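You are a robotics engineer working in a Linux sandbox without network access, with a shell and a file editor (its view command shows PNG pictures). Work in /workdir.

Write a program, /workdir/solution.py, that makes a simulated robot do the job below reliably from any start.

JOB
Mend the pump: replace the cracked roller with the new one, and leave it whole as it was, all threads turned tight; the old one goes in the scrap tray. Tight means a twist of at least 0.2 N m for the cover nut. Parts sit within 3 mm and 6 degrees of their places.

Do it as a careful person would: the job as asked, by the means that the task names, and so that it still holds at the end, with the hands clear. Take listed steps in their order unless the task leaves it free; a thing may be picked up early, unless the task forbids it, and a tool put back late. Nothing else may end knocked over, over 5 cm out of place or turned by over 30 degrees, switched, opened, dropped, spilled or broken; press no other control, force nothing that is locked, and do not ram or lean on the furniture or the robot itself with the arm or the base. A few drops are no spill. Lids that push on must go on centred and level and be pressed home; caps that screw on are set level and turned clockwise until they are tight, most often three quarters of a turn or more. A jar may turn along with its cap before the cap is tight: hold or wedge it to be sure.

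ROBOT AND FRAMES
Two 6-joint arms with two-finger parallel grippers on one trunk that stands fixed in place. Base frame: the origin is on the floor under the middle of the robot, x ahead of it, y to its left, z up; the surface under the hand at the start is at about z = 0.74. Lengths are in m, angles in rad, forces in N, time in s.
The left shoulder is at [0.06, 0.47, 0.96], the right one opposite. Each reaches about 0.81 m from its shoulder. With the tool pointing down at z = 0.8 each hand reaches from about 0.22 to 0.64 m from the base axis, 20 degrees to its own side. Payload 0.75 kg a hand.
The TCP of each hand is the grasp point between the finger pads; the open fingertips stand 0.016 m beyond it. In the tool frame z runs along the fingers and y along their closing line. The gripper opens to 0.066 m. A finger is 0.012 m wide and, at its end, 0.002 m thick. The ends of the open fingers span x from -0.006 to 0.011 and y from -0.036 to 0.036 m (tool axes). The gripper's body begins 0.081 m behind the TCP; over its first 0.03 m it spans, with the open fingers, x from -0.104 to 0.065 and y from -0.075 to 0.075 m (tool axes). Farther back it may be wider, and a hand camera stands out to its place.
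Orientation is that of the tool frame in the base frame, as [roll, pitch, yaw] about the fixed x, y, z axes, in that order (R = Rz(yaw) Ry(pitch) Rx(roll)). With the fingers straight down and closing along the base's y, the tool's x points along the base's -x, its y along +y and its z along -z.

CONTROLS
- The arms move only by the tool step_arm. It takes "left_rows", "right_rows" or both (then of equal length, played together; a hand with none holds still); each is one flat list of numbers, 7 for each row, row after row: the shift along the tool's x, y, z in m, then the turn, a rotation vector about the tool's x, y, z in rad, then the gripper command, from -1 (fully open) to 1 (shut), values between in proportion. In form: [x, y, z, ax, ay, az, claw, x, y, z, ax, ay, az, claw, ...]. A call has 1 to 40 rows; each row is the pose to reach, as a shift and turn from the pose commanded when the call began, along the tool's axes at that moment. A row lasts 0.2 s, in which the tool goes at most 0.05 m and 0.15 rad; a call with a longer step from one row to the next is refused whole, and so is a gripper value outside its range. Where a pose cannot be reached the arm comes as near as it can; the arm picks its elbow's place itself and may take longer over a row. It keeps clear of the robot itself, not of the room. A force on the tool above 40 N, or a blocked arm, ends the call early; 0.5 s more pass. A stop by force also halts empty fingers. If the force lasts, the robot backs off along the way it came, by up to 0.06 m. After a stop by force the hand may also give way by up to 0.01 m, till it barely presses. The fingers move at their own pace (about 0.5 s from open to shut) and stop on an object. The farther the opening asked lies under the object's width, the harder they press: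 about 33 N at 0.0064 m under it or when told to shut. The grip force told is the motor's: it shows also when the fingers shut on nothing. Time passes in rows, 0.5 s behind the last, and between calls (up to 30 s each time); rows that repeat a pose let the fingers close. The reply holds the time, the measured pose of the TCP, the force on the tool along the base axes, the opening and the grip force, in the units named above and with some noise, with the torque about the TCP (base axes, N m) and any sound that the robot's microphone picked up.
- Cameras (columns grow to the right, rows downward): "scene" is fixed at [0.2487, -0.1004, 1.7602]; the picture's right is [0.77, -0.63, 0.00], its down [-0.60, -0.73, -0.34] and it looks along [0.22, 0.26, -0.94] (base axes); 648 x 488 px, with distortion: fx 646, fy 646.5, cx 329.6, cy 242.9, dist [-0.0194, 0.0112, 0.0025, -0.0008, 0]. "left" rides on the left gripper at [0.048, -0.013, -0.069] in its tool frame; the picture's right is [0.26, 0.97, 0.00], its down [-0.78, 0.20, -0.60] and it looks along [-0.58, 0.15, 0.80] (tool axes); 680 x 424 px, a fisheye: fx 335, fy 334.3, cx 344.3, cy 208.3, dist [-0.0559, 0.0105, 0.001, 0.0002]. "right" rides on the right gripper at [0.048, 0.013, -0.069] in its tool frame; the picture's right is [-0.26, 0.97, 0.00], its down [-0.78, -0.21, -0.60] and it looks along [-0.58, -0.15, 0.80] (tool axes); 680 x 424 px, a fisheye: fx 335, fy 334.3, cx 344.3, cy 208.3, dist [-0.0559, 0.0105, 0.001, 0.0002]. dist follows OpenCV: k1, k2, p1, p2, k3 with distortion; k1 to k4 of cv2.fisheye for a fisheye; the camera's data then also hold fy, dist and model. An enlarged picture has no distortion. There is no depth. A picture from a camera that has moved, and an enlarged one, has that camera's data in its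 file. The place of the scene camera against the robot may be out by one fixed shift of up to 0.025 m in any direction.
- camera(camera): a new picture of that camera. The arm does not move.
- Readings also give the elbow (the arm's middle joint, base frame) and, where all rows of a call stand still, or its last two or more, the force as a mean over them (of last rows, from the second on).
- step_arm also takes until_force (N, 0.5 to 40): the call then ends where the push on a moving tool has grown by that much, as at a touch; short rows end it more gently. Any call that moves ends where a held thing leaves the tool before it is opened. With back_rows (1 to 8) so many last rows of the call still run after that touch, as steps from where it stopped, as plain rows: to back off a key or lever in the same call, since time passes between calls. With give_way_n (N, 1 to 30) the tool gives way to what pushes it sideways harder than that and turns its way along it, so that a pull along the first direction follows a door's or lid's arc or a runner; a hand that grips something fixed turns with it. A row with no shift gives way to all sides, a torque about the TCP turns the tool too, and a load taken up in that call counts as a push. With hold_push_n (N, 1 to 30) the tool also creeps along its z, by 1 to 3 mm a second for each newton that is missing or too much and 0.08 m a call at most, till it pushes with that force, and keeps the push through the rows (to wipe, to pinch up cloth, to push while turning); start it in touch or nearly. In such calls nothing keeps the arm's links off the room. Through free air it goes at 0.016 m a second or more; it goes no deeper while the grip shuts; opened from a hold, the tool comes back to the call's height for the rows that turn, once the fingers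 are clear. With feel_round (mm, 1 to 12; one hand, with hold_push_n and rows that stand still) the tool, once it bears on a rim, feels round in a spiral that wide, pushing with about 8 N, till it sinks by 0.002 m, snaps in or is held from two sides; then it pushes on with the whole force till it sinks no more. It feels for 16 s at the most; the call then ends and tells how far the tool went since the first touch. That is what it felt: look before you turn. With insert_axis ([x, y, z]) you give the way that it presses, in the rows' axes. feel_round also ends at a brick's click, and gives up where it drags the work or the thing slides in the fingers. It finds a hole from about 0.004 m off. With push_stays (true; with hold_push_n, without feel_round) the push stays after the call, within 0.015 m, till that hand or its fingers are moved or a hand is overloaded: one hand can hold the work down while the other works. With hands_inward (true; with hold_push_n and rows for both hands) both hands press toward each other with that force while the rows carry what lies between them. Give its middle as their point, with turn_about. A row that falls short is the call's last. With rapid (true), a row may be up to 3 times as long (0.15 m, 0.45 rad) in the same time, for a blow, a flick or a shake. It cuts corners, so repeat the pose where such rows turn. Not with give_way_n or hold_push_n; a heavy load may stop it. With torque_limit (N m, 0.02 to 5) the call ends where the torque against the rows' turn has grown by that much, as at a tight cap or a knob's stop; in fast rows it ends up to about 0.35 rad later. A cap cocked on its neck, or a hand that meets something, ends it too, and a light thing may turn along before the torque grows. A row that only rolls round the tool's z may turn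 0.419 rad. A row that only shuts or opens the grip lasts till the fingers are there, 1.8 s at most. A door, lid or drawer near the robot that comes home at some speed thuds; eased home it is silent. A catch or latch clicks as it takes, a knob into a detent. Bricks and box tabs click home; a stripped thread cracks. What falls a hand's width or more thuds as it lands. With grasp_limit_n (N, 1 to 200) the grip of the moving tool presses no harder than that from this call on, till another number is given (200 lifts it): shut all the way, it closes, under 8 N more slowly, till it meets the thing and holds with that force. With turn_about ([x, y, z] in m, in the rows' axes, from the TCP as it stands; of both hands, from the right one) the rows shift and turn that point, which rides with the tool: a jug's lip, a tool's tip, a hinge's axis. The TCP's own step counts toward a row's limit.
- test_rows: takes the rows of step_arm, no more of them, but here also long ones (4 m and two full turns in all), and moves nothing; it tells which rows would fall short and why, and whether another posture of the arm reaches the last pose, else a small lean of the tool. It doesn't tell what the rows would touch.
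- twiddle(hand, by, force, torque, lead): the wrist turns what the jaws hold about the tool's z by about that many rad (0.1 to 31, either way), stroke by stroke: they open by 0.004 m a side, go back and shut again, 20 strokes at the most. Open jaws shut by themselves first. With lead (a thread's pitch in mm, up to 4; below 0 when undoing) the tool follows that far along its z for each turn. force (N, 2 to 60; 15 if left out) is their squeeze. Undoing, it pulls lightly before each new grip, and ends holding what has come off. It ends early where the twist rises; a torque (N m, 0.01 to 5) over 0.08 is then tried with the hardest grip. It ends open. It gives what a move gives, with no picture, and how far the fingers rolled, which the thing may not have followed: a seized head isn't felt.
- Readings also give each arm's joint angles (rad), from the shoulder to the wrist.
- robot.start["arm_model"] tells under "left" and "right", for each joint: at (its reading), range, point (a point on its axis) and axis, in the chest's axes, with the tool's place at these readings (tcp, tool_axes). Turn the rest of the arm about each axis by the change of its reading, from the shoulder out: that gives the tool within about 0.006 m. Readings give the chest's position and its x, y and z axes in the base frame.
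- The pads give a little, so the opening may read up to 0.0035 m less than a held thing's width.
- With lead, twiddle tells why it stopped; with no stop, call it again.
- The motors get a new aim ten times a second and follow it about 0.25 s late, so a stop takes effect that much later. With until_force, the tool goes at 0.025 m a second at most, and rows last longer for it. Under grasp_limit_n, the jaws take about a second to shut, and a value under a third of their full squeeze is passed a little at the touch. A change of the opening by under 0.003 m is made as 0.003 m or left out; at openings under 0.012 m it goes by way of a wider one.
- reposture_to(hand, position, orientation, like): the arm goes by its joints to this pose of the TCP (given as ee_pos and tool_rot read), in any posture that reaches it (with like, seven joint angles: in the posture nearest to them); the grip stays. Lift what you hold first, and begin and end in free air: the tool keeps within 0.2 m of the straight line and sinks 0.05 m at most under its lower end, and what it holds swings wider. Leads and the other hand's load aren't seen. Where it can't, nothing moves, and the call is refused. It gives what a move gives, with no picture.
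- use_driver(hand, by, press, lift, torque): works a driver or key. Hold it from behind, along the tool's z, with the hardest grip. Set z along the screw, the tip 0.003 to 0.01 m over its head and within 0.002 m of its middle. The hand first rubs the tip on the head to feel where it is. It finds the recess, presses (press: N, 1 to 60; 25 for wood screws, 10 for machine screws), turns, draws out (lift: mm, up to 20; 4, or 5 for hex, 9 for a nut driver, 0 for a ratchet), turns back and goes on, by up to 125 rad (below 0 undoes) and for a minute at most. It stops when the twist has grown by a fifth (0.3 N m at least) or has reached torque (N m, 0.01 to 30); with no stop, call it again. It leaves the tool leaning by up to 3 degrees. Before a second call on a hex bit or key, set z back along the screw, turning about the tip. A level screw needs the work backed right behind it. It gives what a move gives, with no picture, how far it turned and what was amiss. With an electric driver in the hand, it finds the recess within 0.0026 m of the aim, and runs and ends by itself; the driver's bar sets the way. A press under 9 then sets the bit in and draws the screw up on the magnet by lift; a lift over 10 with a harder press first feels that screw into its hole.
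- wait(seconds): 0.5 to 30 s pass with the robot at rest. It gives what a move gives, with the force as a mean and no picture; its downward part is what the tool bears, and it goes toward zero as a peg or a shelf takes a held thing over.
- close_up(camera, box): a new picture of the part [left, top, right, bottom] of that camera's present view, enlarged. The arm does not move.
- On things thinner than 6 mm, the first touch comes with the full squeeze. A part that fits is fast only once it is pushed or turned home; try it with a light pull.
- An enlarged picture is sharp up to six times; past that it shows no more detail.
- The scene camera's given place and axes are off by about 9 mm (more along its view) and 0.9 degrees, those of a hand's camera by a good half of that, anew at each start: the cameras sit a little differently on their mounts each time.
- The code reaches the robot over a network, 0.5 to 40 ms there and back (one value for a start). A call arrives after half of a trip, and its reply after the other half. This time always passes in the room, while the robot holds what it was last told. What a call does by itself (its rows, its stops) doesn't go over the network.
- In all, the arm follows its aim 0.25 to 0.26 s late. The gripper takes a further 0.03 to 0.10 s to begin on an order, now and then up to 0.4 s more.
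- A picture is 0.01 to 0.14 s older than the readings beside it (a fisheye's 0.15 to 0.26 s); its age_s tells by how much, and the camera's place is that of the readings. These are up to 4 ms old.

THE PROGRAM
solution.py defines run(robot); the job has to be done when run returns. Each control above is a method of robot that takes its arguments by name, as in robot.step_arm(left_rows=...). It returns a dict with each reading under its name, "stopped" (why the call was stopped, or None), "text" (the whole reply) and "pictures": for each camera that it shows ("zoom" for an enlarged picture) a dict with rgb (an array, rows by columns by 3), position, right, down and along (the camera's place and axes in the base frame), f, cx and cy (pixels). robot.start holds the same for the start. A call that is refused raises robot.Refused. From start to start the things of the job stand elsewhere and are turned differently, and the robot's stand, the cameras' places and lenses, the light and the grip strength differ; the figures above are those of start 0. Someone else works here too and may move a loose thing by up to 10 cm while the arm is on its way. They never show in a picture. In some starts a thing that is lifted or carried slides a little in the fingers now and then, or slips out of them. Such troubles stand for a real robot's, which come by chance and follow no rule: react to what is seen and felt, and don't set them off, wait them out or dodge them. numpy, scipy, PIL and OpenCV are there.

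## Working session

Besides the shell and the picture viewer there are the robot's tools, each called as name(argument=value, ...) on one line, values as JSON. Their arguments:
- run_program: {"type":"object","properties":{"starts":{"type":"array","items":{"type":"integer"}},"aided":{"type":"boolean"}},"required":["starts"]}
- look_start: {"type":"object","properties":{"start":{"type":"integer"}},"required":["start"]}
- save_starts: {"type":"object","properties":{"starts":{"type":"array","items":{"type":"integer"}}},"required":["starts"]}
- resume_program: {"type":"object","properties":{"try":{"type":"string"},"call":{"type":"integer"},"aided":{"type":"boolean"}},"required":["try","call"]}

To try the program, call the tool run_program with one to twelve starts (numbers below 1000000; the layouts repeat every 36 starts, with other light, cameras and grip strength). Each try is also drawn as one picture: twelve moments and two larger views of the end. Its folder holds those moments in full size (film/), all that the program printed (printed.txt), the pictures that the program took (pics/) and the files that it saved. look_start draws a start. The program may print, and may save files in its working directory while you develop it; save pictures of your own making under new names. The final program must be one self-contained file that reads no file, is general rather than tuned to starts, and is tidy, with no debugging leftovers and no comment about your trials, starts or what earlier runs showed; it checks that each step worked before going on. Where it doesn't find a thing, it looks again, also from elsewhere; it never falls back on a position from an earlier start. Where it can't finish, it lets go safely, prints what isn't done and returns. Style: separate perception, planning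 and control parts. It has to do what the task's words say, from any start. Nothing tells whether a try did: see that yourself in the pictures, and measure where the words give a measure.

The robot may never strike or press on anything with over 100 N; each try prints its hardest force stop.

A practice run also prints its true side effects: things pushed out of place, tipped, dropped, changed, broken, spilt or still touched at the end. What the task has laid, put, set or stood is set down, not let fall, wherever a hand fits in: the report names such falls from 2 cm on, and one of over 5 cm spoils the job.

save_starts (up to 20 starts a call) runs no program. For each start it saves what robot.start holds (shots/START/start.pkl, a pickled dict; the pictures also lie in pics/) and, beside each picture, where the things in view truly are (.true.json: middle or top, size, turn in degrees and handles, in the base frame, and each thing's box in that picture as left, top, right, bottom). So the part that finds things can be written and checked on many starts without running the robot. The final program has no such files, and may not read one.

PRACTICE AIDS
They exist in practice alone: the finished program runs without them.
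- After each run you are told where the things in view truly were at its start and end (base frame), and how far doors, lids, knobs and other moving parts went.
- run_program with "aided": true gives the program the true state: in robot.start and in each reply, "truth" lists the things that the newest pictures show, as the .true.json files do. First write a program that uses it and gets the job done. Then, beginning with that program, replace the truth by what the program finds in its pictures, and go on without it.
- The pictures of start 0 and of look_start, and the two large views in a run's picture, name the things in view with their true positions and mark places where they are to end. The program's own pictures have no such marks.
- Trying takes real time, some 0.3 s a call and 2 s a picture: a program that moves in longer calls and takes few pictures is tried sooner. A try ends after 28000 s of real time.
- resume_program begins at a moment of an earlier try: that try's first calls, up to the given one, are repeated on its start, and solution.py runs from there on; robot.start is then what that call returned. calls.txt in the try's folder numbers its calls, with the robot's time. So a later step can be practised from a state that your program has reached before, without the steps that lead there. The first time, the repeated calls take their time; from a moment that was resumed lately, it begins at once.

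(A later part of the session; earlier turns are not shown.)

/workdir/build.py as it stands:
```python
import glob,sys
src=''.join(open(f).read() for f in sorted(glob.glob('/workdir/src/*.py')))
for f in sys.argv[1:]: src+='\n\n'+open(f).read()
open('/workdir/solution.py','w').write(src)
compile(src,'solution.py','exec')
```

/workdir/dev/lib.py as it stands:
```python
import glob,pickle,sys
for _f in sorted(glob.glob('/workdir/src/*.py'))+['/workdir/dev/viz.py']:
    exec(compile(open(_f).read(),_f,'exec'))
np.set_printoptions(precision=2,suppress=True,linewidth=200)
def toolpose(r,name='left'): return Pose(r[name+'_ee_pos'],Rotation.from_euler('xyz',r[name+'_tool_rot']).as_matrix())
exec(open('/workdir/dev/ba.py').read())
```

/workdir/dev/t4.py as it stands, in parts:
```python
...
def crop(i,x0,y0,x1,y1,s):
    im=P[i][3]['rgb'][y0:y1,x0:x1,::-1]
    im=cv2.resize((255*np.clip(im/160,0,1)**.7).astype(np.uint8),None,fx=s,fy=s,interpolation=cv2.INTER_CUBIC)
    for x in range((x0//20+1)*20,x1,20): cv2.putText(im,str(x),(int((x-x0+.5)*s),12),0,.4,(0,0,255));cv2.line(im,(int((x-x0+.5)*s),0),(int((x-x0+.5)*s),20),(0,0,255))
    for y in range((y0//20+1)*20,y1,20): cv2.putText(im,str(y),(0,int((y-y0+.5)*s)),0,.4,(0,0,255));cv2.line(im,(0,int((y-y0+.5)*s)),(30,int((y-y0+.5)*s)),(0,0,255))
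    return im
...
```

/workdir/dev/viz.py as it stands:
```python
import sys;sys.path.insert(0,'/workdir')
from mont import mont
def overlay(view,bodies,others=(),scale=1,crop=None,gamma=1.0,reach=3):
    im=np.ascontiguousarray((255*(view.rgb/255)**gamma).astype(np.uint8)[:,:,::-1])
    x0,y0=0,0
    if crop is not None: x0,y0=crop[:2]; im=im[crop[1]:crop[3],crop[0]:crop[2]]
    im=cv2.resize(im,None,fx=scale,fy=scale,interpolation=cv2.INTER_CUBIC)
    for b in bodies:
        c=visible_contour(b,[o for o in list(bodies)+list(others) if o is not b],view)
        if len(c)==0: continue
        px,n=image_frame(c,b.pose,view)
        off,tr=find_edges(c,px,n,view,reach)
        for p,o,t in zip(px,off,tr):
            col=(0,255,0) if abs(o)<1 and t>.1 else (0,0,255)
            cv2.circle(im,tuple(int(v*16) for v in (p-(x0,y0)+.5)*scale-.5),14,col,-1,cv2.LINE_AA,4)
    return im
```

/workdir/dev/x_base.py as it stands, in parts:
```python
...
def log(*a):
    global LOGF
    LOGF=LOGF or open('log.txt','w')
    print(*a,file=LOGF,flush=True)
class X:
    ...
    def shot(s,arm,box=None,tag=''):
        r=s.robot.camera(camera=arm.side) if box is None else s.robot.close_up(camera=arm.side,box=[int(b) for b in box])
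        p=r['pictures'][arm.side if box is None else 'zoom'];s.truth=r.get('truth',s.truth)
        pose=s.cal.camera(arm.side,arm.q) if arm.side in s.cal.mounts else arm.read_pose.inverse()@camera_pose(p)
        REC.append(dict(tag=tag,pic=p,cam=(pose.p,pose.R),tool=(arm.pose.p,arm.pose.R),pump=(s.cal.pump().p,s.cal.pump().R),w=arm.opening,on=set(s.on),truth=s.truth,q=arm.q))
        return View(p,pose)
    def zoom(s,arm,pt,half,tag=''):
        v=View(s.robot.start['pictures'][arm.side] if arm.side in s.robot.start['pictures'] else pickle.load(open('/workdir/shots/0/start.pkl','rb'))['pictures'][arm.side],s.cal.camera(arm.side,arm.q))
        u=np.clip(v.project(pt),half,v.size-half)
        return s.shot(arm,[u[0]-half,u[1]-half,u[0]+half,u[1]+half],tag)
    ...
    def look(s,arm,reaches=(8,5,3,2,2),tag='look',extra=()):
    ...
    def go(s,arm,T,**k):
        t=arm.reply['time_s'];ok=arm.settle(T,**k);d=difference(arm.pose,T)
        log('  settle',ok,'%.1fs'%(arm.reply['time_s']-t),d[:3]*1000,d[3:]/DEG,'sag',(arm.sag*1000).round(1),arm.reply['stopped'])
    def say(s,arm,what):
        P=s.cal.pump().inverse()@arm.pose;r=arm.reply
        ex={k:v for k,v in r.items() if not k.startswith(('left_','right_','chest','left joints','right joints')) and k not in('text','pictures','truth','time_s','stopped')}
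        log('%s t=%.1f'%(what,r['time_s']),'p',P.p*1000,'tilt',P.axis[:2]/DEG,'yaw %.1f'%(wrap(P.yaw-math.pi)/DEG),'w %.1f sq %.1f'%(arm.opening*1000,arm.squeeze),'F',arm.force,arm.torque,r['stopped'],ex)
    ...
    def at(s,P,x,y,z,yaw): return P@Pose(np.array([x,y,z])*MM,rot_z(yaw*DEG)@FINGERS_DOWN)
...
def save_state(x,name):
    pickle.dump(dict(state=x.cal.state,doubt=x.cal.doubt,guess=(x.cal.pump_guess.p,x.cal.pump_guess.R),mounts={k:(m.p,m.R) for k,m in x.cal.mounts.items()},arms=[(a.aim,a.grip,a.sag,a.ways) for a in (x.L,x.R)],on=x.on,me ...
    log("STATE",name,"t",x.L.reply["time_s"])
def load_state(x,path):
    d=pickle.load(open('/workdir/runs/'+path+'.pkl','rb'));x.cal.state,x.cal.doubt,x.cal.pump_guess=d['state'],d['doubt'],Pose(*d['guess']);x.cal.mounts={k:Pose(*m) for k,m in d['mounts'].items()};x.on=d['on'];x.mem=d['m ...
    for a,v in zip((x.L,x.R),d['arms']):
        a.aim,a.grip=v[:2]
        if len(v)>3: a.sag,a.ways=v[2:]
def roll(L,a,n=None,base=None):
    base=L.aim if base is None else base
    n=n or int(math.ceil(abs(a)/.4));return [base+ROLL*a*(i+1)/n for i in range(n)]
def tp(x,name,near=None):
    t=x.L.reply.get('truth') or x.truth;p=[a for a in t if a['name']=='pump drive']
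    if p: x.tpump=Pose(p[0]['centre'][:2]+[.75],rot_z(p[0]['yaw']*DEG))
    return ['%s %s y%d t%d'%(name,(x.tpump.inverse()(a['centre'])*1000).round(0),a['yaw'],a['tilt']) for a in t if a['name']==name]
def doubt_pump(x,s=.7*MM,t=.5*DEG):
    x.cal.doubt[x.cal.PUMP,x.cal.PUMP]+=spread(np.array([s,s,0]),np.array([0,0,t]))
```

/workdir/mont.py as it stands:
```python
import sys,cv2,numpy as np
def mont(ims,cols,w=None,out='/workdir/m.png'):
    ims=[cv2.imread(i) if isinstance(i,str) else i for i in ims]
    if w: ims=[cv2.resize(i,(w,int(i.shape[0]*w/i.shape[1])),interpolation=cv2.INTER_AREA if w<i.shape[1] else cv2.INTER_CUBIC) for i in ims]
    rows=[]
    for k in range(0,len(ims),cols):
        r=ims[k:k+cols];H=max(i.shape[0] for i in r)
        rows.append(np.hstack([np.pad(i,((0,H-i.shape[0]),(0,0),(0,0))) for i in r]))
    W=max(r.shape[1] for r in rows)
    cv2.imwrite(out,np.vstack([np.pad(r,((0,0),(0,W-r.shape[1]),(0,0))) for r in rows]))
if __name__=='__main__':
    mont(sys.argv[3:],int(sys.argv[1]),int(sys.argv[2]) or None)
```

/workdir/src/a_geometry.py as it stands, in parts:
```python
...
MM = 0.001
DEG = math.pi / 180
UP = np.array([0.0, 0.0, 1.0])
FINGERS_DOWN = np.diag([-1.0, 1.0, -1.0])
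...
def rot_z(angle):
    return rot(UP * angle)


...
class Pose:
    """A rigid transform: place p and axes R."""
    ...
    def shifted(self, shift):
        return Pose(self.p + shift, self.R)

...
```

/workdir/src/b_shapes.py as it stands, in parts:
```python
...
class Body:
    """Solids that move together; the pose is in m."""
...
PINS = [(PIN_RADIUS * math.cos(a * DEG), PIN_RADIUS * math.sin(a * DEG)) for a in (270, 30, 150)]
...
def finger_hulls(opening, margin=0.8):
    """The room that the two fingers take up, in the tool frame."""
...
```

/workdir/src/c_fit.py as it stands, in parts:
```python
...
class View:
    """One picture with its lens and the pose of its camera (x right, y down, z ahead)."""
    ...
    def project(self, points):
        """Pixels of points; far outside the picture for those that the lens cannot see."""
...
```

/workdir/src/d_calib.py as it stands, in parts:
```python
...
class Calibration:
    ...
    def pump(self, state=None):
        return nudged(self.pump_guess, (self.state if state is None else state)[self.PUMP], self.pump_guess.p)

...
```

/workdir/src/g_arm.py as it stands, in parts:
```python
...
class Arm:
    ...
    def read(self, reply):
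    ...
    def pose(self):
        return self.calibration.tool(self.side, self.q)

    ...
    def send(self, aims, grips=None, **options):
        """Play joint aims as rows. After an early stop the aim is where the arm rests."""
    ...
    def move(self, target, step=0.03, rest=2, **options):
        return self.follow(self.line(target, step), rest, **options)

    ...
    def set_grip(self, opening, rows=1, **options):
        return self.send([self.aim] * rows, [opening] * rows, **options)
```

```bash
cd /workdir
cat >> dev/x_base.py <<'EOF'
def down(x,T,step=.003,tag='down'):
    x.L.move(T,step,free=False);x.say(x.L,tag)
def undo(x,k):
    L=x.L;y0=0 if k<0 else 180
    P=x.cal.pump();L.set_grip(.036);L.move(x.at(P,82*k,0,215,y0));x.go(L,x.at(P,82*k,0,165,y0),within=.002);doubt_pump(x);P=x.look(L)
    x.on.discard('nut%d'%k)
    for i in range(10):
        x.go(L,x.at(P,82*k,0,122.5+i*.5,y0-30))
        L.ways=np.zeros(6);base=L.q+L.sag
        a=roll(L,60*DEG,base=base);b=roll(L,-60*DEG,base=a[-1])
        A=[base]+a+[a[-1]]*2+b+[b[-1]];G=[.020]*5+[.031]*5
        L.send(A*4,G*4);x.say(L,'turn');log(tp(x,'cover nut'))
    doubt_pump(x);P=x.look(L)
def take(x,T,opening,grip,lift,name):
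    L=x.L;L.set_grip(opening);x.go(L,T.shifted(UP*.03),within=.001);x.go(L,T);L.set_grip(grip,3);x.say(L,'grip');G=L.pose
    for h in lift: down(x,G.shifted(UP*h*MM),tag='lift');log(tp(x,name))
    return G
def park(x,xy,z,yaw,opening,name):
    L=x.L;T=Pose([*xy,x.cal.pump().p[2]+z*MM],rot_z(yaw*DEG)@FINGERS_DOWN)
    h=max(L.pose.p[2],.96);L.move(Pose([*L.pose.p[:2],h],L.pose.R),rest=0);L.move(Pose([*xy,h],T.R),rest=0);x.go(L,T.shifted(UP*.02),within=.002)
    x.zoom(L,L.pose((0,0,.02)),130,'inhand '+name)
    for d in (2,-1,-3): down(x,T.shifted(UP*d*MM))
    L.set_grip(opening,2);log(tp(x,name));L.move(T.shifted(UP*.05),.01);x.shot(L,None,'parked '+name);L.move(Pose([*xy,.96],T.R),rest=0)
EOF
cat > dev/x10.py <<'EOF'
def experiment(x):
    load_state(x,'010_start0/held');L=x.L
    x.on.discard('nut-1');doubt_pump(x)
    P=x.cal.pump();x.go(L,x.at(P,-82,0,160,0));P=x.look(L)
    take(x,x.at(P,-82,0,128,0),.034,.018,[20],'cover nut');park(x,(.52,.42),14,0,.036,'cover nut')
    undo(x,1);P=x.cal.pump()
    take(x,x.at(P,82,0,128,180),.034,.018,[4,20],'cover nut');park(x,(.56,.37),14,0,.036,'cover nut')
    save_state(x,'nuts')
    L.move(x.at(P,0,0,230,0));doubt_pump(x);P=x.look(L);x.zoom(L,P((0,0,.12)),150,'cover')
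    take(x,x.at(P,0,0,177,0),.03,0,[4,10,20,70],'pump cover');x.on.discard('cover');x.shot(L,None,'cover held')
    park(x,(.36,.365),82,0,.03,'pump cover');save_state(x,'cover')
    for yaw,(dx,dy) in ((90,(0,0)),(0,(0,0)),(180,(0,0)),(135,(-30,30))):
        L.move(x.at(P,dx,dy,200,yaw),rest=4);doubt_pump(x);P=x.look(L,tag='open');x.zoom(L,P((0,0,.11)),110,'open')
    save_state(x,'open')
EOF
python3 build.py dev/x_base.py dev/x10.py
```

```text
(no output)
```

resume_program(try="010_start0", call=167, aided=true)

```text
start 0: the program ran to its end; ended at 585 s after 132 calls; force stops 0; side effects: none; picture: runs/021_start0/film.png
truly, at the start (base frame, m): pump drive middle [0.398, 0.117, 0.821], turned -95.0 degrees; roller middle [0.555, 0.234, 0.765], turned 161.0 degrees; roller middle [0.409, 0.094, 0.847], turned -95.0 degrees; roller plate middle [0.398, 0.117, 0.872], turned -95.0 degrees; pump cover middle [0.398, 0.117, 0.884], turned -95.0 degrees; shaft cap middle [0.398, 0.117, 0.891], turned -95.0 degrees; cover nut middle [0.406, 0.198, 0.858], turned -95.0 degrees; cover nut middle [0.391, 0.035, 0.858], turned -95.0 degrees; cracked roller middle [0.373, 0.119, 0.847], turned -95.0 degrees; scrap top [0.528, -0.071, 0.754], turned -92.0 degrees; blue kit board middle [0.435, 0.162, 0.745], turned -92.0 degrees; sample label middle [0.536, -0.235, 0.815], turned -90.0 degrees; scrap tray middle [0.528, -0.071, 0.763], turned -92.0 degrees; brown mailer left inner wall middle [0.415, -0.331, 0.741], turned to 0.0 degrees (shut 90.0, open 0.0); label feeder middle [0.571, -0.235, 0.777], turned -90.0 degrees
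truly, at the end (base frame, m): pump drive middle [0.397, 0.116, 0.821], turned -95.0 degrees; roller middle [0.555, 0.234, 0.765], turned 161.0 degrees; roller middle [0.408, 0.093, 0.847], turned -95.0 degrees; roller middle [0.412, 0.136, 0.847], turned -95.0 degrees; roller plate middle [0.398, 0.116, 0.872], turned -95.0 degrees; pump cover middle [0.355, 0.366, 0.789], turned 1.0 degrees; shaft cap middle [0.397, 0.116, 0.891], turned -95.0 degrees; cover nut middle [0.514, 0.423, 0.758], turned 111.0 degrees; cover nut middle [0.554, 0.372, 0.758], turned 12.0 degrees; cracked roller middle [0.373, 0.118, 0.847], turned -95.0 degrees; scrap top [0.528, -0.071, 0.754], turned -92.0 degrees; blue kit board middle [0.435, 0.162, 0.745], turned -92.0 degrees; scrap tray middle [0.528, -0.071, 0.763], turned -92.0 degrees; brown mailer left front ear middle [0.318, -0.405, 0.741], turned to -0.0 degrees (shut 90.0, open 0.0); brown mailer left wall top middle [0.415, -0.365, 0.741], turned to 0.0 degrees (shut 90.0, open 0.0); brown mailer left inner wall middle [0.415, -0.331, 0.741], turned to 0.0 degrees (shut 90.0, open 0.0)
truly, parts that move: brown mailer left inner wall turns from 90 (shut) to 0 (open) degrees: 0 at the start, 0 to 0 on the way, 0 at the end; brown mailer left front ear turns from 90 (shut) to 0 (open) degrees: -0 at the start, -0 to -0 on the way, -0 at the end; brown mailer left wall top turns from 90 (shut) to 0 (open) degrees: 0 at the start, 0 to 0 on the way, 0 at the end; brown mailer left outer wall turns from 90 (shut) to 0 (open) degrees: 0 at the start, 0 to 0 on the way, 0 at the end
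```

```bash
cd /workdir; cat > lg.sh <<'EOF'
cat /workdir/runs/$1*/log.txt | sed 's/  */ /g; s/cover nut//g; s/None {}//; s/tilt \[[^]]*\]//; s/ sd \[.*//; s/\] \[[^]]*\] sag.*/]/; s/stopped in row[^{]*{//; s/; the commanded pose is now the measured one//'
EOF
sh lg.sh 021; ls runs/021_start0/pics/*.png
```

```text
 settle True 3.8s [-0.46 0.18 -0.71]
look 0.86 466 change [ 0.16 0.27 -0.2 ] [0.03 0.09 0.03]
 settle True 2.8s [-0.18 0.56 -1.3 ]
 settle True 2.3s [ 0.01 0.15 -1.06]
grip t=322.8 p [-82.35 0.07 126.67]  yaw -0.1 w 24.0 sq 32.0 F [0. 0.8 2.5] [-0.05 -0.06 0.01] 
lift t=325.3 p [-83.41 -1.14 143.19]  yaw -0.0 w 24.0 sq 32.0 F [-0.3 -0.3 -2.4] [-0.06 -0.12 -0.01] 
[' [-83. -1. 131.] y15 t0', ' [ 81. -1. 108.] y-95 t0']
 settle True 4.8s [-0.04 -0.7 -0.84]
down t=337.2 p [-316.03 83.14 19.78]  yaw 96.1 w 24.0 sq 32.6 F [0.3 0.1 5.3] [-0.02 0.12 0.04] 
down t=338.9 p [-316.04 83.24 19.68]  yaw 96.1 w 24.0 sq 32.5 F [-3.4 0.2 9.6] [-0.07 0.17 0.03] 
down t=340.6 p [-316.15 83.54 19.6 ]  yaw 96.1 w 24.0 sq 32.8 F [-5.2 1.2 16.1] [-0.02 0.23 0.02] 
[' [-316. 88. 8.] y111 t0', ' [ 81. -1. 108.] y-95 t0']
 settle True 1.7s [ 1.26 0.53 -1.28]
look 0.89 534 change [ 1.9 -0.89 0.37] [-0.05 -0.04 0.04]
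 settle False 7.8s [-0.16 -0.73 0.61]
turn t=372.2 p [ 82.06 -0.5 123.12]  yaw 150.2 w 31.2 sq 0.1 F [ 1.7 -2.3 0.3] [0.06 0.06 0.03] 
[' [-316. 89. 8.] y111 t0', ' [ 81. 0. 109.] y136 t0']
 settle True 1.0s [-0.14 0.32 0.09]
turn t=383.8 p [ 82.06 -0.1 123.69]  yaw 150.0 w 31.2 sq 0.0 F [ 0.3 -1. 0. ] [-0.05 -0.05 0. ] 
[' [-317. 83. 8.] y111 t0', ' [ 81. 1. 109.] y8 t0']
 settle True 0.0s [-0.34 0.22 0.2 ]
turn t=394.8 p [ 81.63 -0.94 125.06]  yaw 150.0 w 31.4 sq 0.0 F [-3. 2.7 -1.1] [-0.08 -0.13 -0.04] 
[' [-317. 83. 8.] y111 t0', ' [ 81. 1. 110.] y-118 t0']
 settle True 3.7s [ 0.06 0.25 -0.06]
turn t=409.1 p [ 83.8 0.34 124.45]  yaw 150.1 w 31.4 sq 0.1 F [-0.6 1. 0.1] [-0.06 0.01 0.03] 
[' [-317. 83. 8.] y111 t0', ' [ 82. 1. 111.] y120 t0']
 settle True 2.8s [0.37 0.36 0.33]
turn t=422.6 p [ 83.24 -0.21 125.53]  yaw 150.1 w 31.2 sq 0.0 F [-1. 0.7 0.1] [ 0.04 -0.01 0.02] 
[' [-316. 89. 8.] y111 t0', ' [ 82. -1. 111.] y-3 t0']
 settle True 2.8s [-0.05 -0.14 -0.07]
turn t=436.3 p [ 83.08 0.38 125.44]  yaw 150.5 w 31.2 sq 0.0 F [ 1.7 -2.1 0.6] [0.02 0.06 0.03] 
[' [-316. 89. 8.] y111 t0', ' [ 82. -1. 112.] y-126 t0']
 settle True 1.9s [ 0.25 -0.44 -0.26]
turn t=448.8 p [ 81.98 -0.61 124.64]  yaw 150.4 w 30.7 sq 0.0 F [-2.5 2.6 -1. ] [-0.09 -0.04 -0.02] 
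[' [-316. 90. 8.] y111 t0', ' [ 82. 0. 113.] y109 t0']
 settle True 3.7s [ 0.27 0.44 -0.73]
turn t=463.4 p [ 84.26 -0.13 126.58]  yaw 149.7 w 30.7 sq 0.0 F [ 1.7 -2.5 -0.2] [0.04 0.08 0.02] 
[' [-316. 90. 8.] y111 t0', ' [ 82. 0. 113.] y-17 t0']
 settle True 2.7s [-0.54 0.06 -0.05]
turn t=477.0 p [ 83.14 -0.32 128.65]  yaw 150.4 w 31.2 sq 0.1 F [-1.8 1.5 -0.9] [-0.08 -0.04 0.03] 
[' [-316. 90. 8.] y111 t0', ' [ 82. 0. 114.] y-141 t0']
 settle True 1.9s [-0.24 -0.03 1.36]
turn t=489.7 p [ 83.06 0.58 129.37]  yaw 150.1 w 31.2 sq 0.2 F [ 2.7 -3.4 1.1] [ 0.1 0.03 -0.01] 
[' [-316. 90. 8.] y111 t0', ' [ 82. 0. 114.] y95 t0']
look 0.78 302 change [-0.68 -1.45 0.2 ] [ 0. -0.03 -0.3 ]
 settle True 2.9s [ 0.38 0.69 -1.47]
 settle True 5.1s [-0.32 -0.13 0.22]
grip t=501.1 p [ 82.11 0.2 128.33]  yaw -180.0 w 24.0 sq 32.4 F [ 0.9 -1.5 -0.3] [ 0.12 0.13 -0.01] 
lift t=502.4 p [ 82. 0.19 128.72]  yaw -180.0 w 24.0 sq 32.3 F [-0.6 0.4 -1.1] [-0.1 -0.04 0.01] 
[' [-316. 90. 8.] y111 t0', ' [ 82. 0. 115.] y95 t0']
lift t=504.9 p [ 80.84 -0.83 140.78]  yaw -179.8 w 24.0 sq 32.1 F [ 0. -1.3 -3.7] [-0.09 -0.1 0.01] 
[' [-316. 90. 8.] y111 t0', ' [ 81. -1. 127.] y95 t0']
 settle True 4.8s [-0.46 0.28 -0.59]
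down t=516.8 p [-271.56 127.44 21.21]  yaw 96.3 w 24.0 sq 32.6 F [-5.9 1.8 7. ] [0.02 0.19 0.05] 
down t=518.5 p [-271.61 127.94 21.12]  yaw 96.3 w 24.0 sq 32.1 F [-5.7 0.4 10.3] [0.05 0.26 0.07] 
down t=520.5 p [-271.59 128.84 20.83]  yaw 96.5 w 24.0 sq 32.4 F [-11.8 2.4 14.7] [0.1 0.11 0.03] 
[' [-316. 90. 8.] y111 t0', ' [-269. 134. 8.] y12 t0']
STATE nuts t 526.4
look 0.87 418 change [-0.85 0.81 -0.08] [0.02 0.31 0.18]
 settle True 2.2s [ 0.23 0.25 -1.06]
 settle True 2.3s [ 0.21 -0.55 1.31]
grip t=537.2 p [ 0.21 0.38 178.06]  yaw 0.1 w 13.2 sq 33.1 F [ 0.7 -0.9 6.5] [ 0.12 0.09 -0.07] 
lift t=538.6 p [ -0.45 -0.18 178.24]  yaw 0.1 w 13.2 sq 32.8 F [ 1.8 -1.4 -2.4] [-0.15 -0.04 0.02] 
['pump cover [ 0. 0. 135.] y-95 t0']
lift t=540.5 p [ -0.13 -0.45 182.13]  yaw 0.1 w 13.2 sq 33.1 F [ 1.4 -1. -4.2] [-0.18 -0.12 -0.01] 
['pump cover [ 0. 0. 139.] y-95 t0']
lift t=542.9 p [ -0.15 -0.46 189.82]  yaw 0.1 w 13.2 sq 33.1 F [ 1.1 -2.4 -4.9] [-0.25 -0.17 -0.02] 
['pump cover [ 0. 0. 146.] y-95 t1']
lift t=548.0 p [ -0.84 0.05 240.11]  yaw 0.2 w 13.2 sq 32.9 F [ 0.4 -0.4 -2.6] [-0.07 -0.05 0. ] 
['pump cover [ -1. -0. 197.] y-95 t1']
 settle True 4.4s [-0.86 0.03 0.86]
down t=559.1 p [-245.01 -67.77 85.05]  yaw 96.3 w 13.2 sq 33.3 F [1.3 0.4 1. ] [-0.01 0.08 0.02] 
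down t=560.4 p [-245.01 -67.48 82.93]  yaw 96.3 w 13.2 sq 33.6 F [0.9 0.5 5.1] [-0.05 0.44 -0.02] 
down t=561.8 p [-245.01 -66.98 82.25]  yaw 96.3 w 13.2 sq 33.4 F [-0.3 0.5 11.7] [0.02 0.47 0. ] 
['pump cover [-245. -64. 39.] y1 t0']
STATE cover t 567.5
look 0.96 443 change [-0.81 -0.05 0.25] [0.01 0.01 0.2 ]
look 0.92 364 change [-0.01 0.25 0.19] [ 0.04 -0.07 -0.09]
look 0.88 352 change [-0.01 -0.73 0.09] [-0.07 -0. -0.04]
look 0.97 311 change [-0.18 0.34 0.09] [-0.04 0.1 0.02]
STATE open t 584.7
runs/021_start0/pics/208_left.png
runs/021_start0/pics/212_left.png
runs/021_start0/pics/227_zoom.png
runs/021_start0/pics/233_left.png
runs/021_start0/pics/239_left.png
runs/021_start0/pics/284_left.png
runs/021_start0/pics/302_zoom.png
runs/021_start0/pics/308_left.png
runs/021_start0/pics/312_left.png
runs/021_start0/pics/313_zoom.png
runs/021_start0/pics/324_left.png
runs/021_start0/pics/330_zoom.png
runs/021_start0/pics/337_left.png
runs/021_start0/pics/340_left.png
runs/021_start0/pics/341_zoom.png
runs/021_start0/pics/343_left.png
runs/021_start0/pics/344_zoom.png
runs/021_start0/pics/346_left.png
runs/021_start0/pics/347_zoom.png
runs/021_start0/pics/349_left.png
runs/021_start0/pics/350_zoom.png
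```

```bash
cd /workdir; python3 mont.py 3 520 runs/021_start0/pics/{341_zoom,344_zoom,350_zoom,324_left,330_zoom,337_left}.png
```

```text
(no output)
```

View /workdir/m.png

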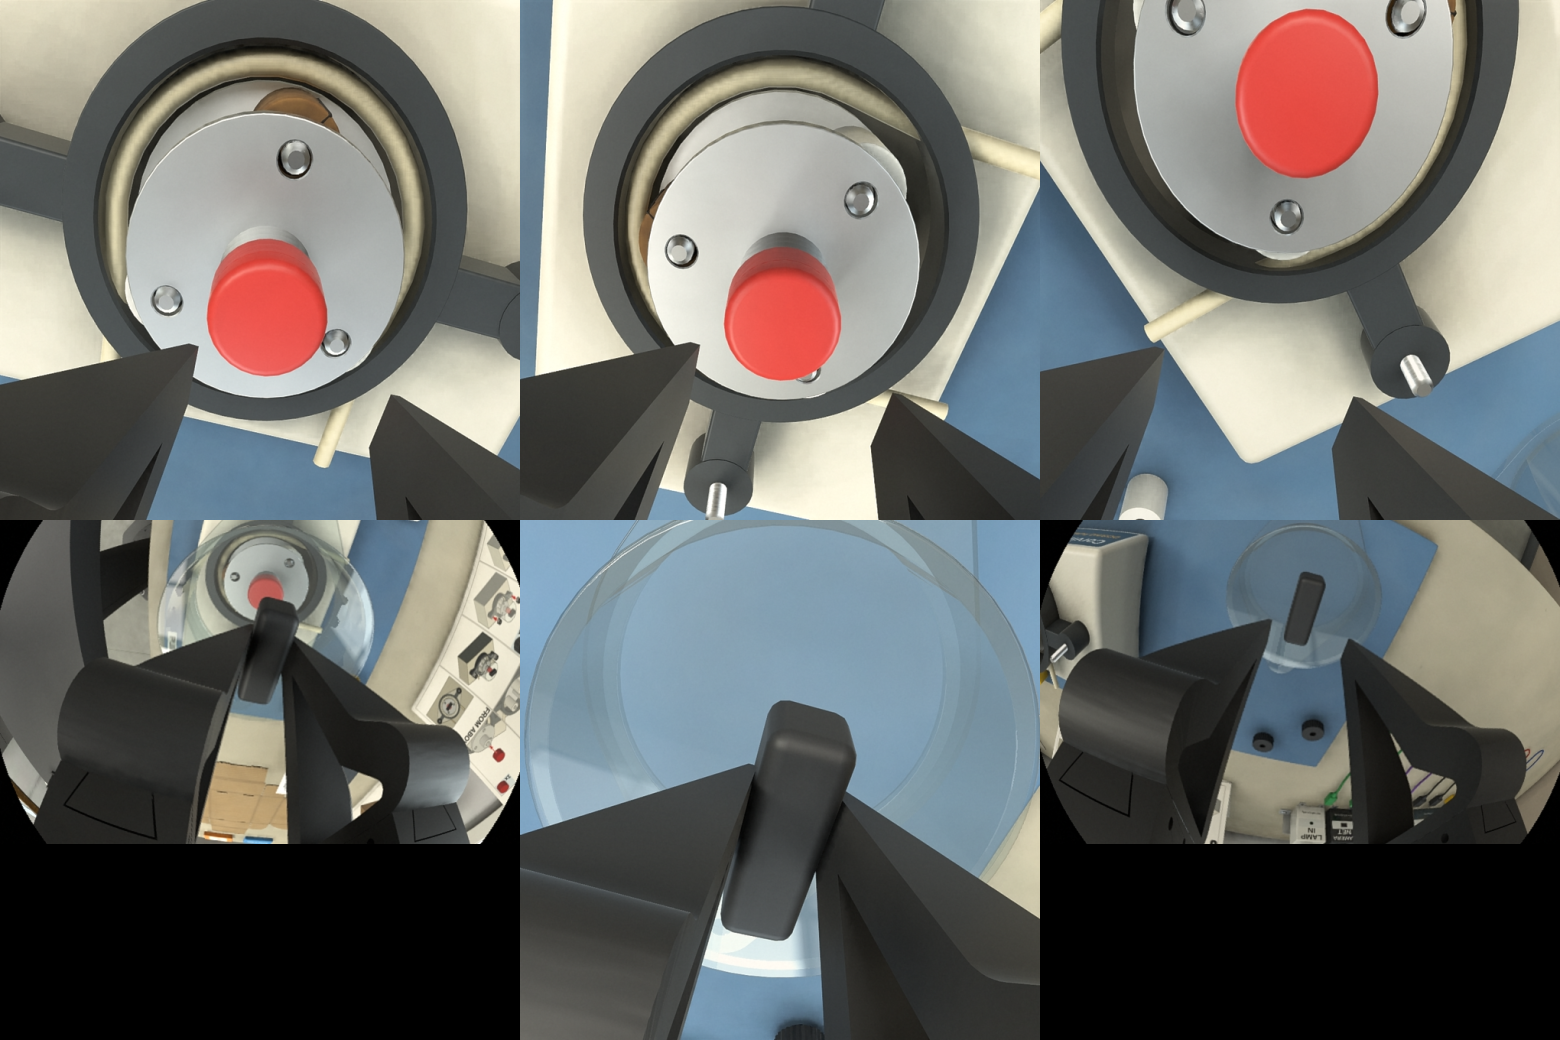

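```bash
cd /workdir
cat > dev/x11.py <<'EOF'
def experiment(x):
    load_state(x,'021_start0/open');L=x.L
    P=x.cal.pump();L.move(x.at(P,0,0,200,90));P=x.look(L)
    take(x,x.at(P,0,0,151,90),.034,0,[3,6,8,10,12,14,16,19,22,26,40],'shaft cap');x.on.discard('cap')
    if L.opening<.02: return
    x.shot(L,None,'cap held');x.zoom(L,L.pose((0,0,.02)),110,'cap held')
    park(x,(.50,.32),18,0,.036,'shaft cap');save_state(x,'cap')
    L.move(x.at(P,0,0,190,90),rest=4);doubt_pump(x);P=x.look(L,tag='nocap');x.zoom(L,P((0,0,.12)),110,'nocap')
    take(x,x.at(P,0,0,135,90),.032,0,[5,10,15,25,50],'roller plate');x.on.discard('plate')
    x.shot(L,None,'plate held')
    park(x,(.50,.16+.09),23,0,.032,'roller plate');save_state(x,'plate')
    for yaw,(dx,dy) in ((0,(0,0)),(180,(0,0)),(90,(0,-10))):
        L.move(x.at(P,dx,dy,185,yaw),rest=4);doubt_pump(x);P=x.look(L,tag='rollers');x.zoom(L,P((0,0,.1)),110,'rollers')
    take(x,x.at(P,0,-25,116,90),.032,0,[5,10,20,30,45],'cracked roller')
    x.shot(L,None,'roller held');x.zoom(L,L.pose((0,0,.02)),110,'roller held')
    park(x,(.58,.30),34,0,.032,'cracked roller');save_state(x,'roller')
    for yaw,(dx,dy) in ((20,(0,0)),(160,(0,0)),(90,(0,-10))):
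        L.move(x.at(P,dx,dy,185,yaw),rest=4);doubt_pump(x);P=x.look(L,tag='pin');x.zoom(L,P((0,-.01,.1)),110,'pin')
    save_state(x,'pin')
EOF
python3 build.py dev/x_base.py dev/x11.py
```

```text
(no output)
```

resume_program(try="021_start0", call=350, aided=true)

```text
refused: call: 1 to 299 in that try
```

```bash
cd /workdir; sh lg.sh 022 | grep -v settle | tr '\n' '~' | sed 's/~\[/ [/g' | tr '~' '\n'; ls runs/022_start0/pics/*.png | xargs -n1 basename | tr '\n' ' '
```

```text
cat: '/workdir/runs/022*/log.txt': No such file or directory
ls: cannot access 'runs/022_start0/pics/*.png': No such file or directory
basename: missing operand
Try 'basename --help' for more information.
```

resume_program(try="021_start0", call=299, aided=true)

```text
start 0: the program ran to its end; ended at 729 s after 99 calls; force stops 0; side effects: none; picture: runs/022_start0/film.png
truly, at the start (base frame, m): pump drive middle [0.398, 0.117, 0.821], turned -95.0 degrees; roller middle [0.555, 0.234, 0.765], turned 161.0 degrees; roller middle [0.409, 0.094, 0.847], turned -95.0 degrees; roller plate middle [0.398, 0.117, 0.872], turned -95.0 degrees; pump cover middle [0.398, 0.117, 0.884], turned -95.0 degrees; shaft cap middle [0.398, 0.117, 0.891], turned -95.0 degrees; cover nut middle [0.406, 0.198, 0.858], turned -95.0 degrees; cover nut middle [0.391, 0.035, 0.858], turned -95.0 degrees; cracked roller middle [0.373, 0.119, 0.847], turned -95.0 degrees; scrap top [0.528, -0.071, 0.754], turned -92.0 degrees; blue kit board middle [0.435, 0.162, 0.745], turned -92.0 degrees; sample label middle [0.536, -0.235, 0.815], turned -90.0 degrees; scrap tray middle [0.528, -0.071, 0.763], turned -92.0 degrees; brown mailer left inner wall middle [0.415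, -0.331, 0.741], turned to 0.0 degrees (shut 90.0, open 0.0); label feeder middle [0.571, -0.235, 0.777], turned -90.0 degrees
truly, at the end (base frame, m): pump drive middle [0.397, 0.116, 0.821], turned -95.0 degrees; roller middle [0.555, 0.234, 0.765], turned 161.0 degrees; roller middle [0.408, 0.093, 0.847], turned -95.0 degrees; roller middle [0.412, 0.136, 0.847], turned -95.0 degrees; roller plate middle [0.494, 0.253, 0.76], turned -88.0 degrees; pump cover middle [0.355, 0.367, 0.789], turned 1.0 degrees; shaft cap middle [0.491, 0.322, 0.758], turned -90.0 degrees; cover nut middle [0.514, 0.423, 0.758], turned 111.0 degrees; cover nut middle [0.554, 0.372, 0.758], turned 12.0 degrees; cracked roller middle [0.572, 0.302, 0.765], turned -88.0 degrees; scrap top [0.528, -0.071, 0.754], turned -92.0 degrees; blue kit board middle [0.435, 0.162, 0.745], turned -92.0 degrees; scrap tray middle [0.528, -0.071, 0.763], turned -92.0 degrees; brown mailer left front ear middle [0.318, -0.405, 0.741], turned to -0.0 degrees (shut 90.0, open 0.0); brown mailer left wall top middle [0.415, -0.365, 0.741], turned to 0.0 degrees (shut 90.0, open 0.0); brown mailer left inner wall middle [0.415, -0.331, 0.741], turned to 0.0 degrees (shut 90.0, open 0.0)
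truly, parts that move: brown mailer left inner wall turns from 90 (shut) to 0 (open) degrees: 0 at the start, 0 to 0 on the way, 0 at the end; brown mailer left front ear turns from 90 (shut) to 0 (open) degrees: -0 at the start, -0 to -0 on the way, -0 at the end; brown mailer left wall top turns from 90 (shut) to 0 (open) degrees: 0 at the start, 0 to 0 on the way, 0 at the end; brown mailer left outer wall turns from 90 (shut) to 0 (open) degrees: 0 at the start, 0 to 0 on the way, 0 at the end
```

```bash
cd /workdir; sh lg.sh 022 | grep -v settle | tr '\n' '~' | sed 's/~\[/ [/g' | tr '~' '\n'; ls runs/022_start0/pics/*.png | xargs -n1 basename | tr '\n' ' '
```

```text
look 0.95 444 change [-0. 0.08 0.23] [0.04 0.01 0.11]
grip t=592.9 p [ 0.22 0.21 151.66]  yaw 90.1 w 23.0 sq 33.0 F [-0.5 -0.6 3.8] [ 0.05 0.04 -0.03] 
lift t=594.3 p [ -0.05 0.4 154.72]  yaw 90.2 w 23.0 sq 32.7 F [-0.6 -0.6 -2.1] [-0.01 0.02 0. ] None {'heard': 'pop'} ['shaft cap [ 0. 0. 145.] y-95 t0']
lift t=595.4 p [ -0.06 0.5 155.02]  yaw 90.2 w 23.0 sq 33.2 F [ 0.6 0.1 -2. ] [-0.11 -0.01 0.01]  ['shaft cap [ 0. 0. 145.] y-95 t0']
lift t=596.7 p [ 0. -0.2 156.71]  yaw 90.2 w 23.0 sq 32.8 F [-0.7 0.2 -2.4] [-0.11 -0.01 0.05]  ['shaft cap [ 0. 0. 147.] y-95 t0']
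lift t=598.1 p [ 0.06 0.11 158.39]  yaw 90.3 w 23.0 sq 32.9 F [-0.3 -0.3 -2.4] [-0.15 -0.07 0. ]  ['shaft cap [ 0. 0. 148.] y-95 t0']
lift t=599.4 p [ -0.23 -0.01 158.79]  yaw 90.3 w 23.0 sq 33.1 F [ 1.9 -1.7 -1.8] [-0.11 -0.07 0.01]  ['shaft cap [ 0. 0. 149.] y-95 t0']
lift t=601.1 p [ 0.12 -0.58 160.98]  yaw 90.0 w 23.0 sq 33.4 F [ 0.8 -1.1 -1.9] [ 0.02 -0.02 -0.01]  ['shaft cap [ 0. 0. 151.] y-96 t1']
lift t=602.9 p [ -0.09 -0.6 162.08]  yaw 90.0 w 23.0 sq 32.7 F [ 2. -1.4 -3.1] [-0.06 -0.01 -0.01]  ['shaft cap [ 0. 0. 152.] y-96 t1']
lift t=604.6 p [ -0.54 -1.14 164.18]  yaw 90.1 w 23.0 sq 32.9 F [ 0.6 -0.6 -3.3] [-0.08 -0.01 -0.02]  ['shaft cap [ -1. -1. 154.] y-96 t1']
lift t=606.5 p [ 0.13 0.23 170.96]  yaw 90.1 w 23.0 sq 33.4 F [ 4.2 -3.8 -0.7] [ 0.09 0.05 -0.01]  ['shaft cap [ 1. 0. 161.] y-96 t0']
lift t=608.3 p [ 0.03 -1.08 172.7 ]  yaw 90.2 w 23.0 sq 33.6 F [-0.7 -0.8 -2.6] [-0.03 -0.08 -0.01]  ['shaft cap [ 0. -1. 163.] y-95 t1']
lift t=610.8 p [ -0.18 -0.3 187.05]  yaw 90.2 w 23.0 sq 33.3 F [ 2.6 -1.2 -1.1] [-0.01 0.08 0.02]  ['shaft cap [ 0. 0. 177.] y-95 t1']
down t=620.3 p [-214.52 73.71 20.26]  yaw 95.6 w 23.0 sq 33.3 F [1.3 0.9 1.3] [ 0.02 0.1 -0.03] 
down t=621.6 p [-214.49 73.5 17.23]  yaw 95.6 w 23.0 sq 33.0 F [-2. 0. 0.6] [0. 0.09 0.04] 
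down t=622.7 p [-214.42 74. 17.04]  yaw 95.6 w 23.0 sq 32.9 F [-5.9 1.9 8.2] [0.06 0.03 0.03]  ['shaft cap [-213. 76. 8.] y-90 t0']
STATE cap t 629.2
look 0.95 346 change [ 0.17 -0.14 0.18] [-0.04 0.02 -0.01]
grip t=638.7 p [ 0.39 -0.23 135.24]  yaw 89.8 w 21.1 sq 33.0 F [-1.3 0.7 4.2] [-0.01 -0.09 0.04] 
lift t=640.0 p [ -0.01 -0.56 136.6 ]  yaw 89.9 w 21.1 sq 33.2 F [ 0.3 -0.2 -2.5] [-0.14 -0.06 0.02]  ['roller plate [ 0. 0. 124.] y-95 t0']
lift t=641.8 p [ -0.29 -0.78 138.2 ]  yaw 89.7 w 21.1 sq 33.7 F [ 1.7 -2.7 -3.2] [-0.1 -0.06 0.01]  ['roller plate [ 0. 0. 126.] y-95 t0']
lift t=643.9 p [ -0.2 -0.96 143.09]  yaw 89.8 w 21.1 sq 33.5 F [ 1.5 -2.8 -2.7] [-0.06 -0.15 -0.03]  ['roller plate [ 0. 0. 131.] y-95 t0']
lift t=646.2 p [ 0.02 -0.83 152.34]  yaw 89.8 w 21.1 sq 33.3 F [ 1.8 -1.7 -4. ] [-0.15 -0.05 0.01]  ['roller plate [ 0. 0. 140.] y-95 t1']
lift t=649.6 p [ -1.42 -0.82 178.09]  yaw 90.3 w 21.1 sq 32.8 F [ 0.6 -0.9 -2.4] [-0.07 -0.04 0.01]  ['roller plate [ -1. -0. 166.] y-95 t1']
down t=657.8 p [-145.33 81.73 24.12]  yaw 95.9 w 21.1 sq 33.3 F [0.5 0.1 1.3] [0.01 0.08 0.02] 
down t=658.9 p [-145.35 82.02 22.63]  yaw 95.9 w 21.1 sq 32.5 F [-0.5 0.9 5.1] [0.08 0.22 0.04] 
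down t=660.1 p [-145.35 82.52 22.27]  yaw 96.3 w 21.1 sq 32.5 F [-3. 1. 8.4] [0.17 0.21 0.07]  ['roller plate [-145. 85. 10.] y-88 t0']
STATE plate t 666.6
look 0.96 284 change [0.16 0.35 0.04] [-0.01 -0.03 -0.09]
look 0.89 259 change [-0.03 -0.38 0.13] [-0.03 0.02 0.01]
look 0.94 376 change [-0.01 0.11 0.05] [-0.04 -0.03 0.17]
grip t=688.9 p [ -0.01 -25.36 115.1 ]  yaw 89.9 w 20.9 sq 32.8 F [-0.3 -1.5 2.1] [-0.03 -0.02 -0.01] 
lift t=690.2 p [ 0.06 -25.14 117.1 ]  yaw 89.9 w 20.9 sq 32.5 F [ 1.6 -2.8 -2.8] [-0.14 -0.08 0. ]  ['cracked roller [ 0. -25. 99.] y-94 t0']
lift t=692.0 p [ 0.07 -25.42 120.5 ]  yaw 89.8 w 20.9 sq 33.3 F [ 1.1 -2.4 -3.8] [-0.1 -0.11 0.06]  ['cracked roller [ 0. -25. 103.] y-94 t0']
lift t=694.1 p [ 0.19 -25.07 131.02]  yaw 89.8 w 20.9 sq 33.1 F [ 1.6 -3.5 -3.8] [-0.16 -0.09 0.01]  ['cracked roller [ 0. -25. 113.] y-94 t0']
lift t=696.2 p [ 0.17 -25.23 140.75]  yaw 89.7 w 20.9 sq 33.4 F [ 1.4 -2.9 -3.8] [-0.16 -0.07 -0.01]  ['cracked roller [ 0. -25. 123.] y-94 t0']
lift t=698.8 p [ -1.01 -26.19 155.47]  yaw 89.7 w 20.9 sq 32.2 F [-0.8 -1. -2.2] [-0.09 -0.06 -0.02]  ['cracked roller [ -2. -26. 137.] y-94 t1']
down t=707.9 p [-202.28 155.34 35.85]  yaw 95.7 w 20.9 sq 32.5 F [ 1.1 0. -0.2] [-0.03 0.13 -0.01] 
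down t=709.2 p [-201.83 156.48 34.41]  yaw 96.0 w 20.9 sq 32.8 F [0.4 0.7 0. ] [0. 0.1 0. ] 
down t=710.5 p [-202.42 156.33 32.5 ]  yaw 96.0 w 20.9 sq 33.1 F [0.4 0.5 0.9] [0.01 0.12 0. ]  ['cracked roller [-201. 158. 15.] y-88 t0']
STATE roller t 715.9
look 0.95 284 change [-0.09 0.22 -0.01] [-0.02 -0.05 -0.16]
look 0.93 267 change [-0.1 -0.39 -0.05] [-0.03 0.01 -0.01]
look 0.94 377 change [-0.23 0.29 -0.04] [-0.01 -0.01 0.01]
STATE pin t 728.8
351_zoom.png 353_left.png 371_left.png 372_zoom.png 377_zoom.png 384_left.png 387_left.png 388_zoom.png 399_left.png 404_zoom.png 410_left.png 413_left.png 414_zoom.png 416_left.png 417_zoom.png 419_left.png 420_zoom.png 433_left.png 434_zoom.png 438_zoom.png 444_left.png 447_left.png 448_zoom.png 450_left.png 451_zoom.png 454_left.png 455_zoom.png 
```

```bash
cd /workdir; python3 mont.py 4 390 runs/022_start0/pics/{372_zoom,377_zoom,388_zoom,404_zoom,420_zoom,434_zoom,448_zoom,455_zoom}.png
```

```text
(no output)
```

View /workdir/m.png

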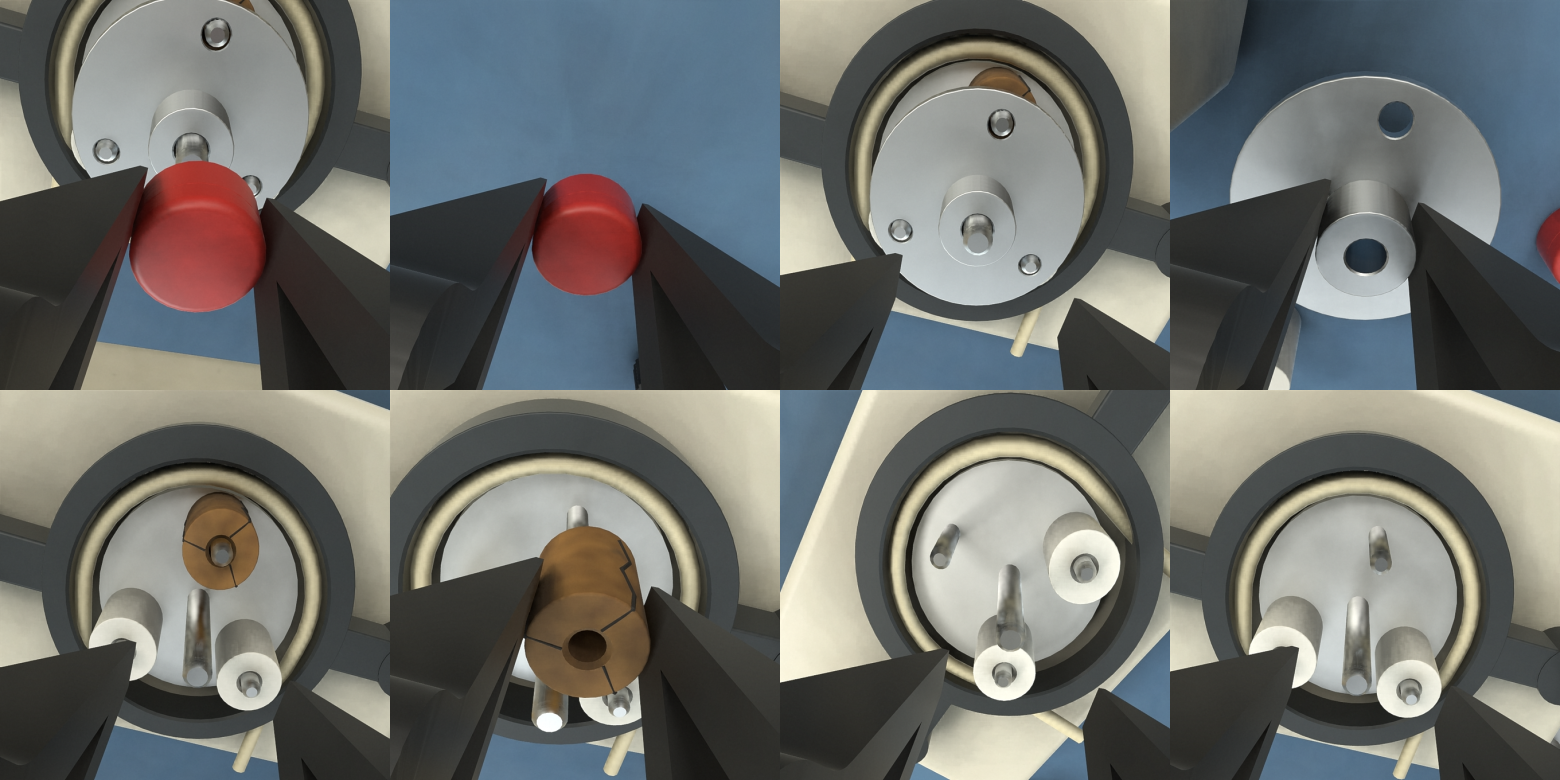

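```bash
cd /workdir
cat >> dev/lib.py <<'EOF'
def recs(run):
    import glob
    R=pickle.load(open(glob.glob('/workdir/runs/%s*/rec.pkl'%run)[0],'rb'))
    for r in R:
        r['view']=View(r['pic'],Pose(*r['cam']));r['T']=Pose(*r['tool']);r['P']=Pose(*r['pump']);r['F']=Body(finger_hulls(r['w']),r['T'])
    return R
def circles(r,P,C,crop=None,scale=1):
    v=r['view'];im=cv2.resize(np.ascontiguousarray(v.rgb.astype(np.uint8)[:,:,::-1]),None,fx=scale,fy=scale,interpolation=cv2.INTER_CUBIC);a=np.linspace(0,2*np.pi,25)
    for x,y,z,rad in C:
        for p in v.project(P(np.column_stack([x+rad*np.cos(a),y+rad*np.sin(a),z+0*a])*MM)): cv2.circle(im,tuple(int(k*16) for k in (p+.5)*scale-.5),16,(0,255,0),-1,cv2.LINE_AA,4)
    if crop is not None:
        c=(v.project(P(np.array(crop[:3])*MM))*scale).astype(int);h=crop[3]*scale;im=cv2.copyMakeBorder(im,h,h,h,h,0)[c[1]:c[1]+2*h,c[0]:c[0]+2*h]
    return im
EOF
cat > dev/t9.py <<'EOF'
exec(open('/workdir/dev/lib.py').read())
R=recs('022');R2=recs('021');R3=recs('019')
z=lambda R,tag:[r for r in R if r['tag']==tag and r['pic']['rgb'].shape[0]==680]
ims=[]
C=[(x,y,116,2.75) for x,y in PINS]+[(0,0,143,3.75),(0,0,82,3.75),(0,-25,82,2.75),(0,0,82,35.5)]+[(x,y,112,r) for x,y in PINS[1:] for r in (3.5,11)]
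for r in z(R,'pin')[:2]: ims.append(circles(r,r['P'],C,(0,0,110,200),2))
r=z(R,'nocap')[0];ims.append(circles(r,r['P'],[(x,y,116,4) for x,y in PINS]+[(0,0,116,33),(0,0,133,11),(0,0,133,4.5),(0,0,143,3.75)],(0,0,120,200),2))
r=z(R3,'stud')[0];ims.append(circles(r,r['P'],[(-82,0,112,3),(-82,0,100,3.75),(-82,0,95,12),(-82,0,100,12)],(-82,0,100,200),2))
mont(ims,2)
EOF
python3 dev/t9.py
```

```text
(no output)
```

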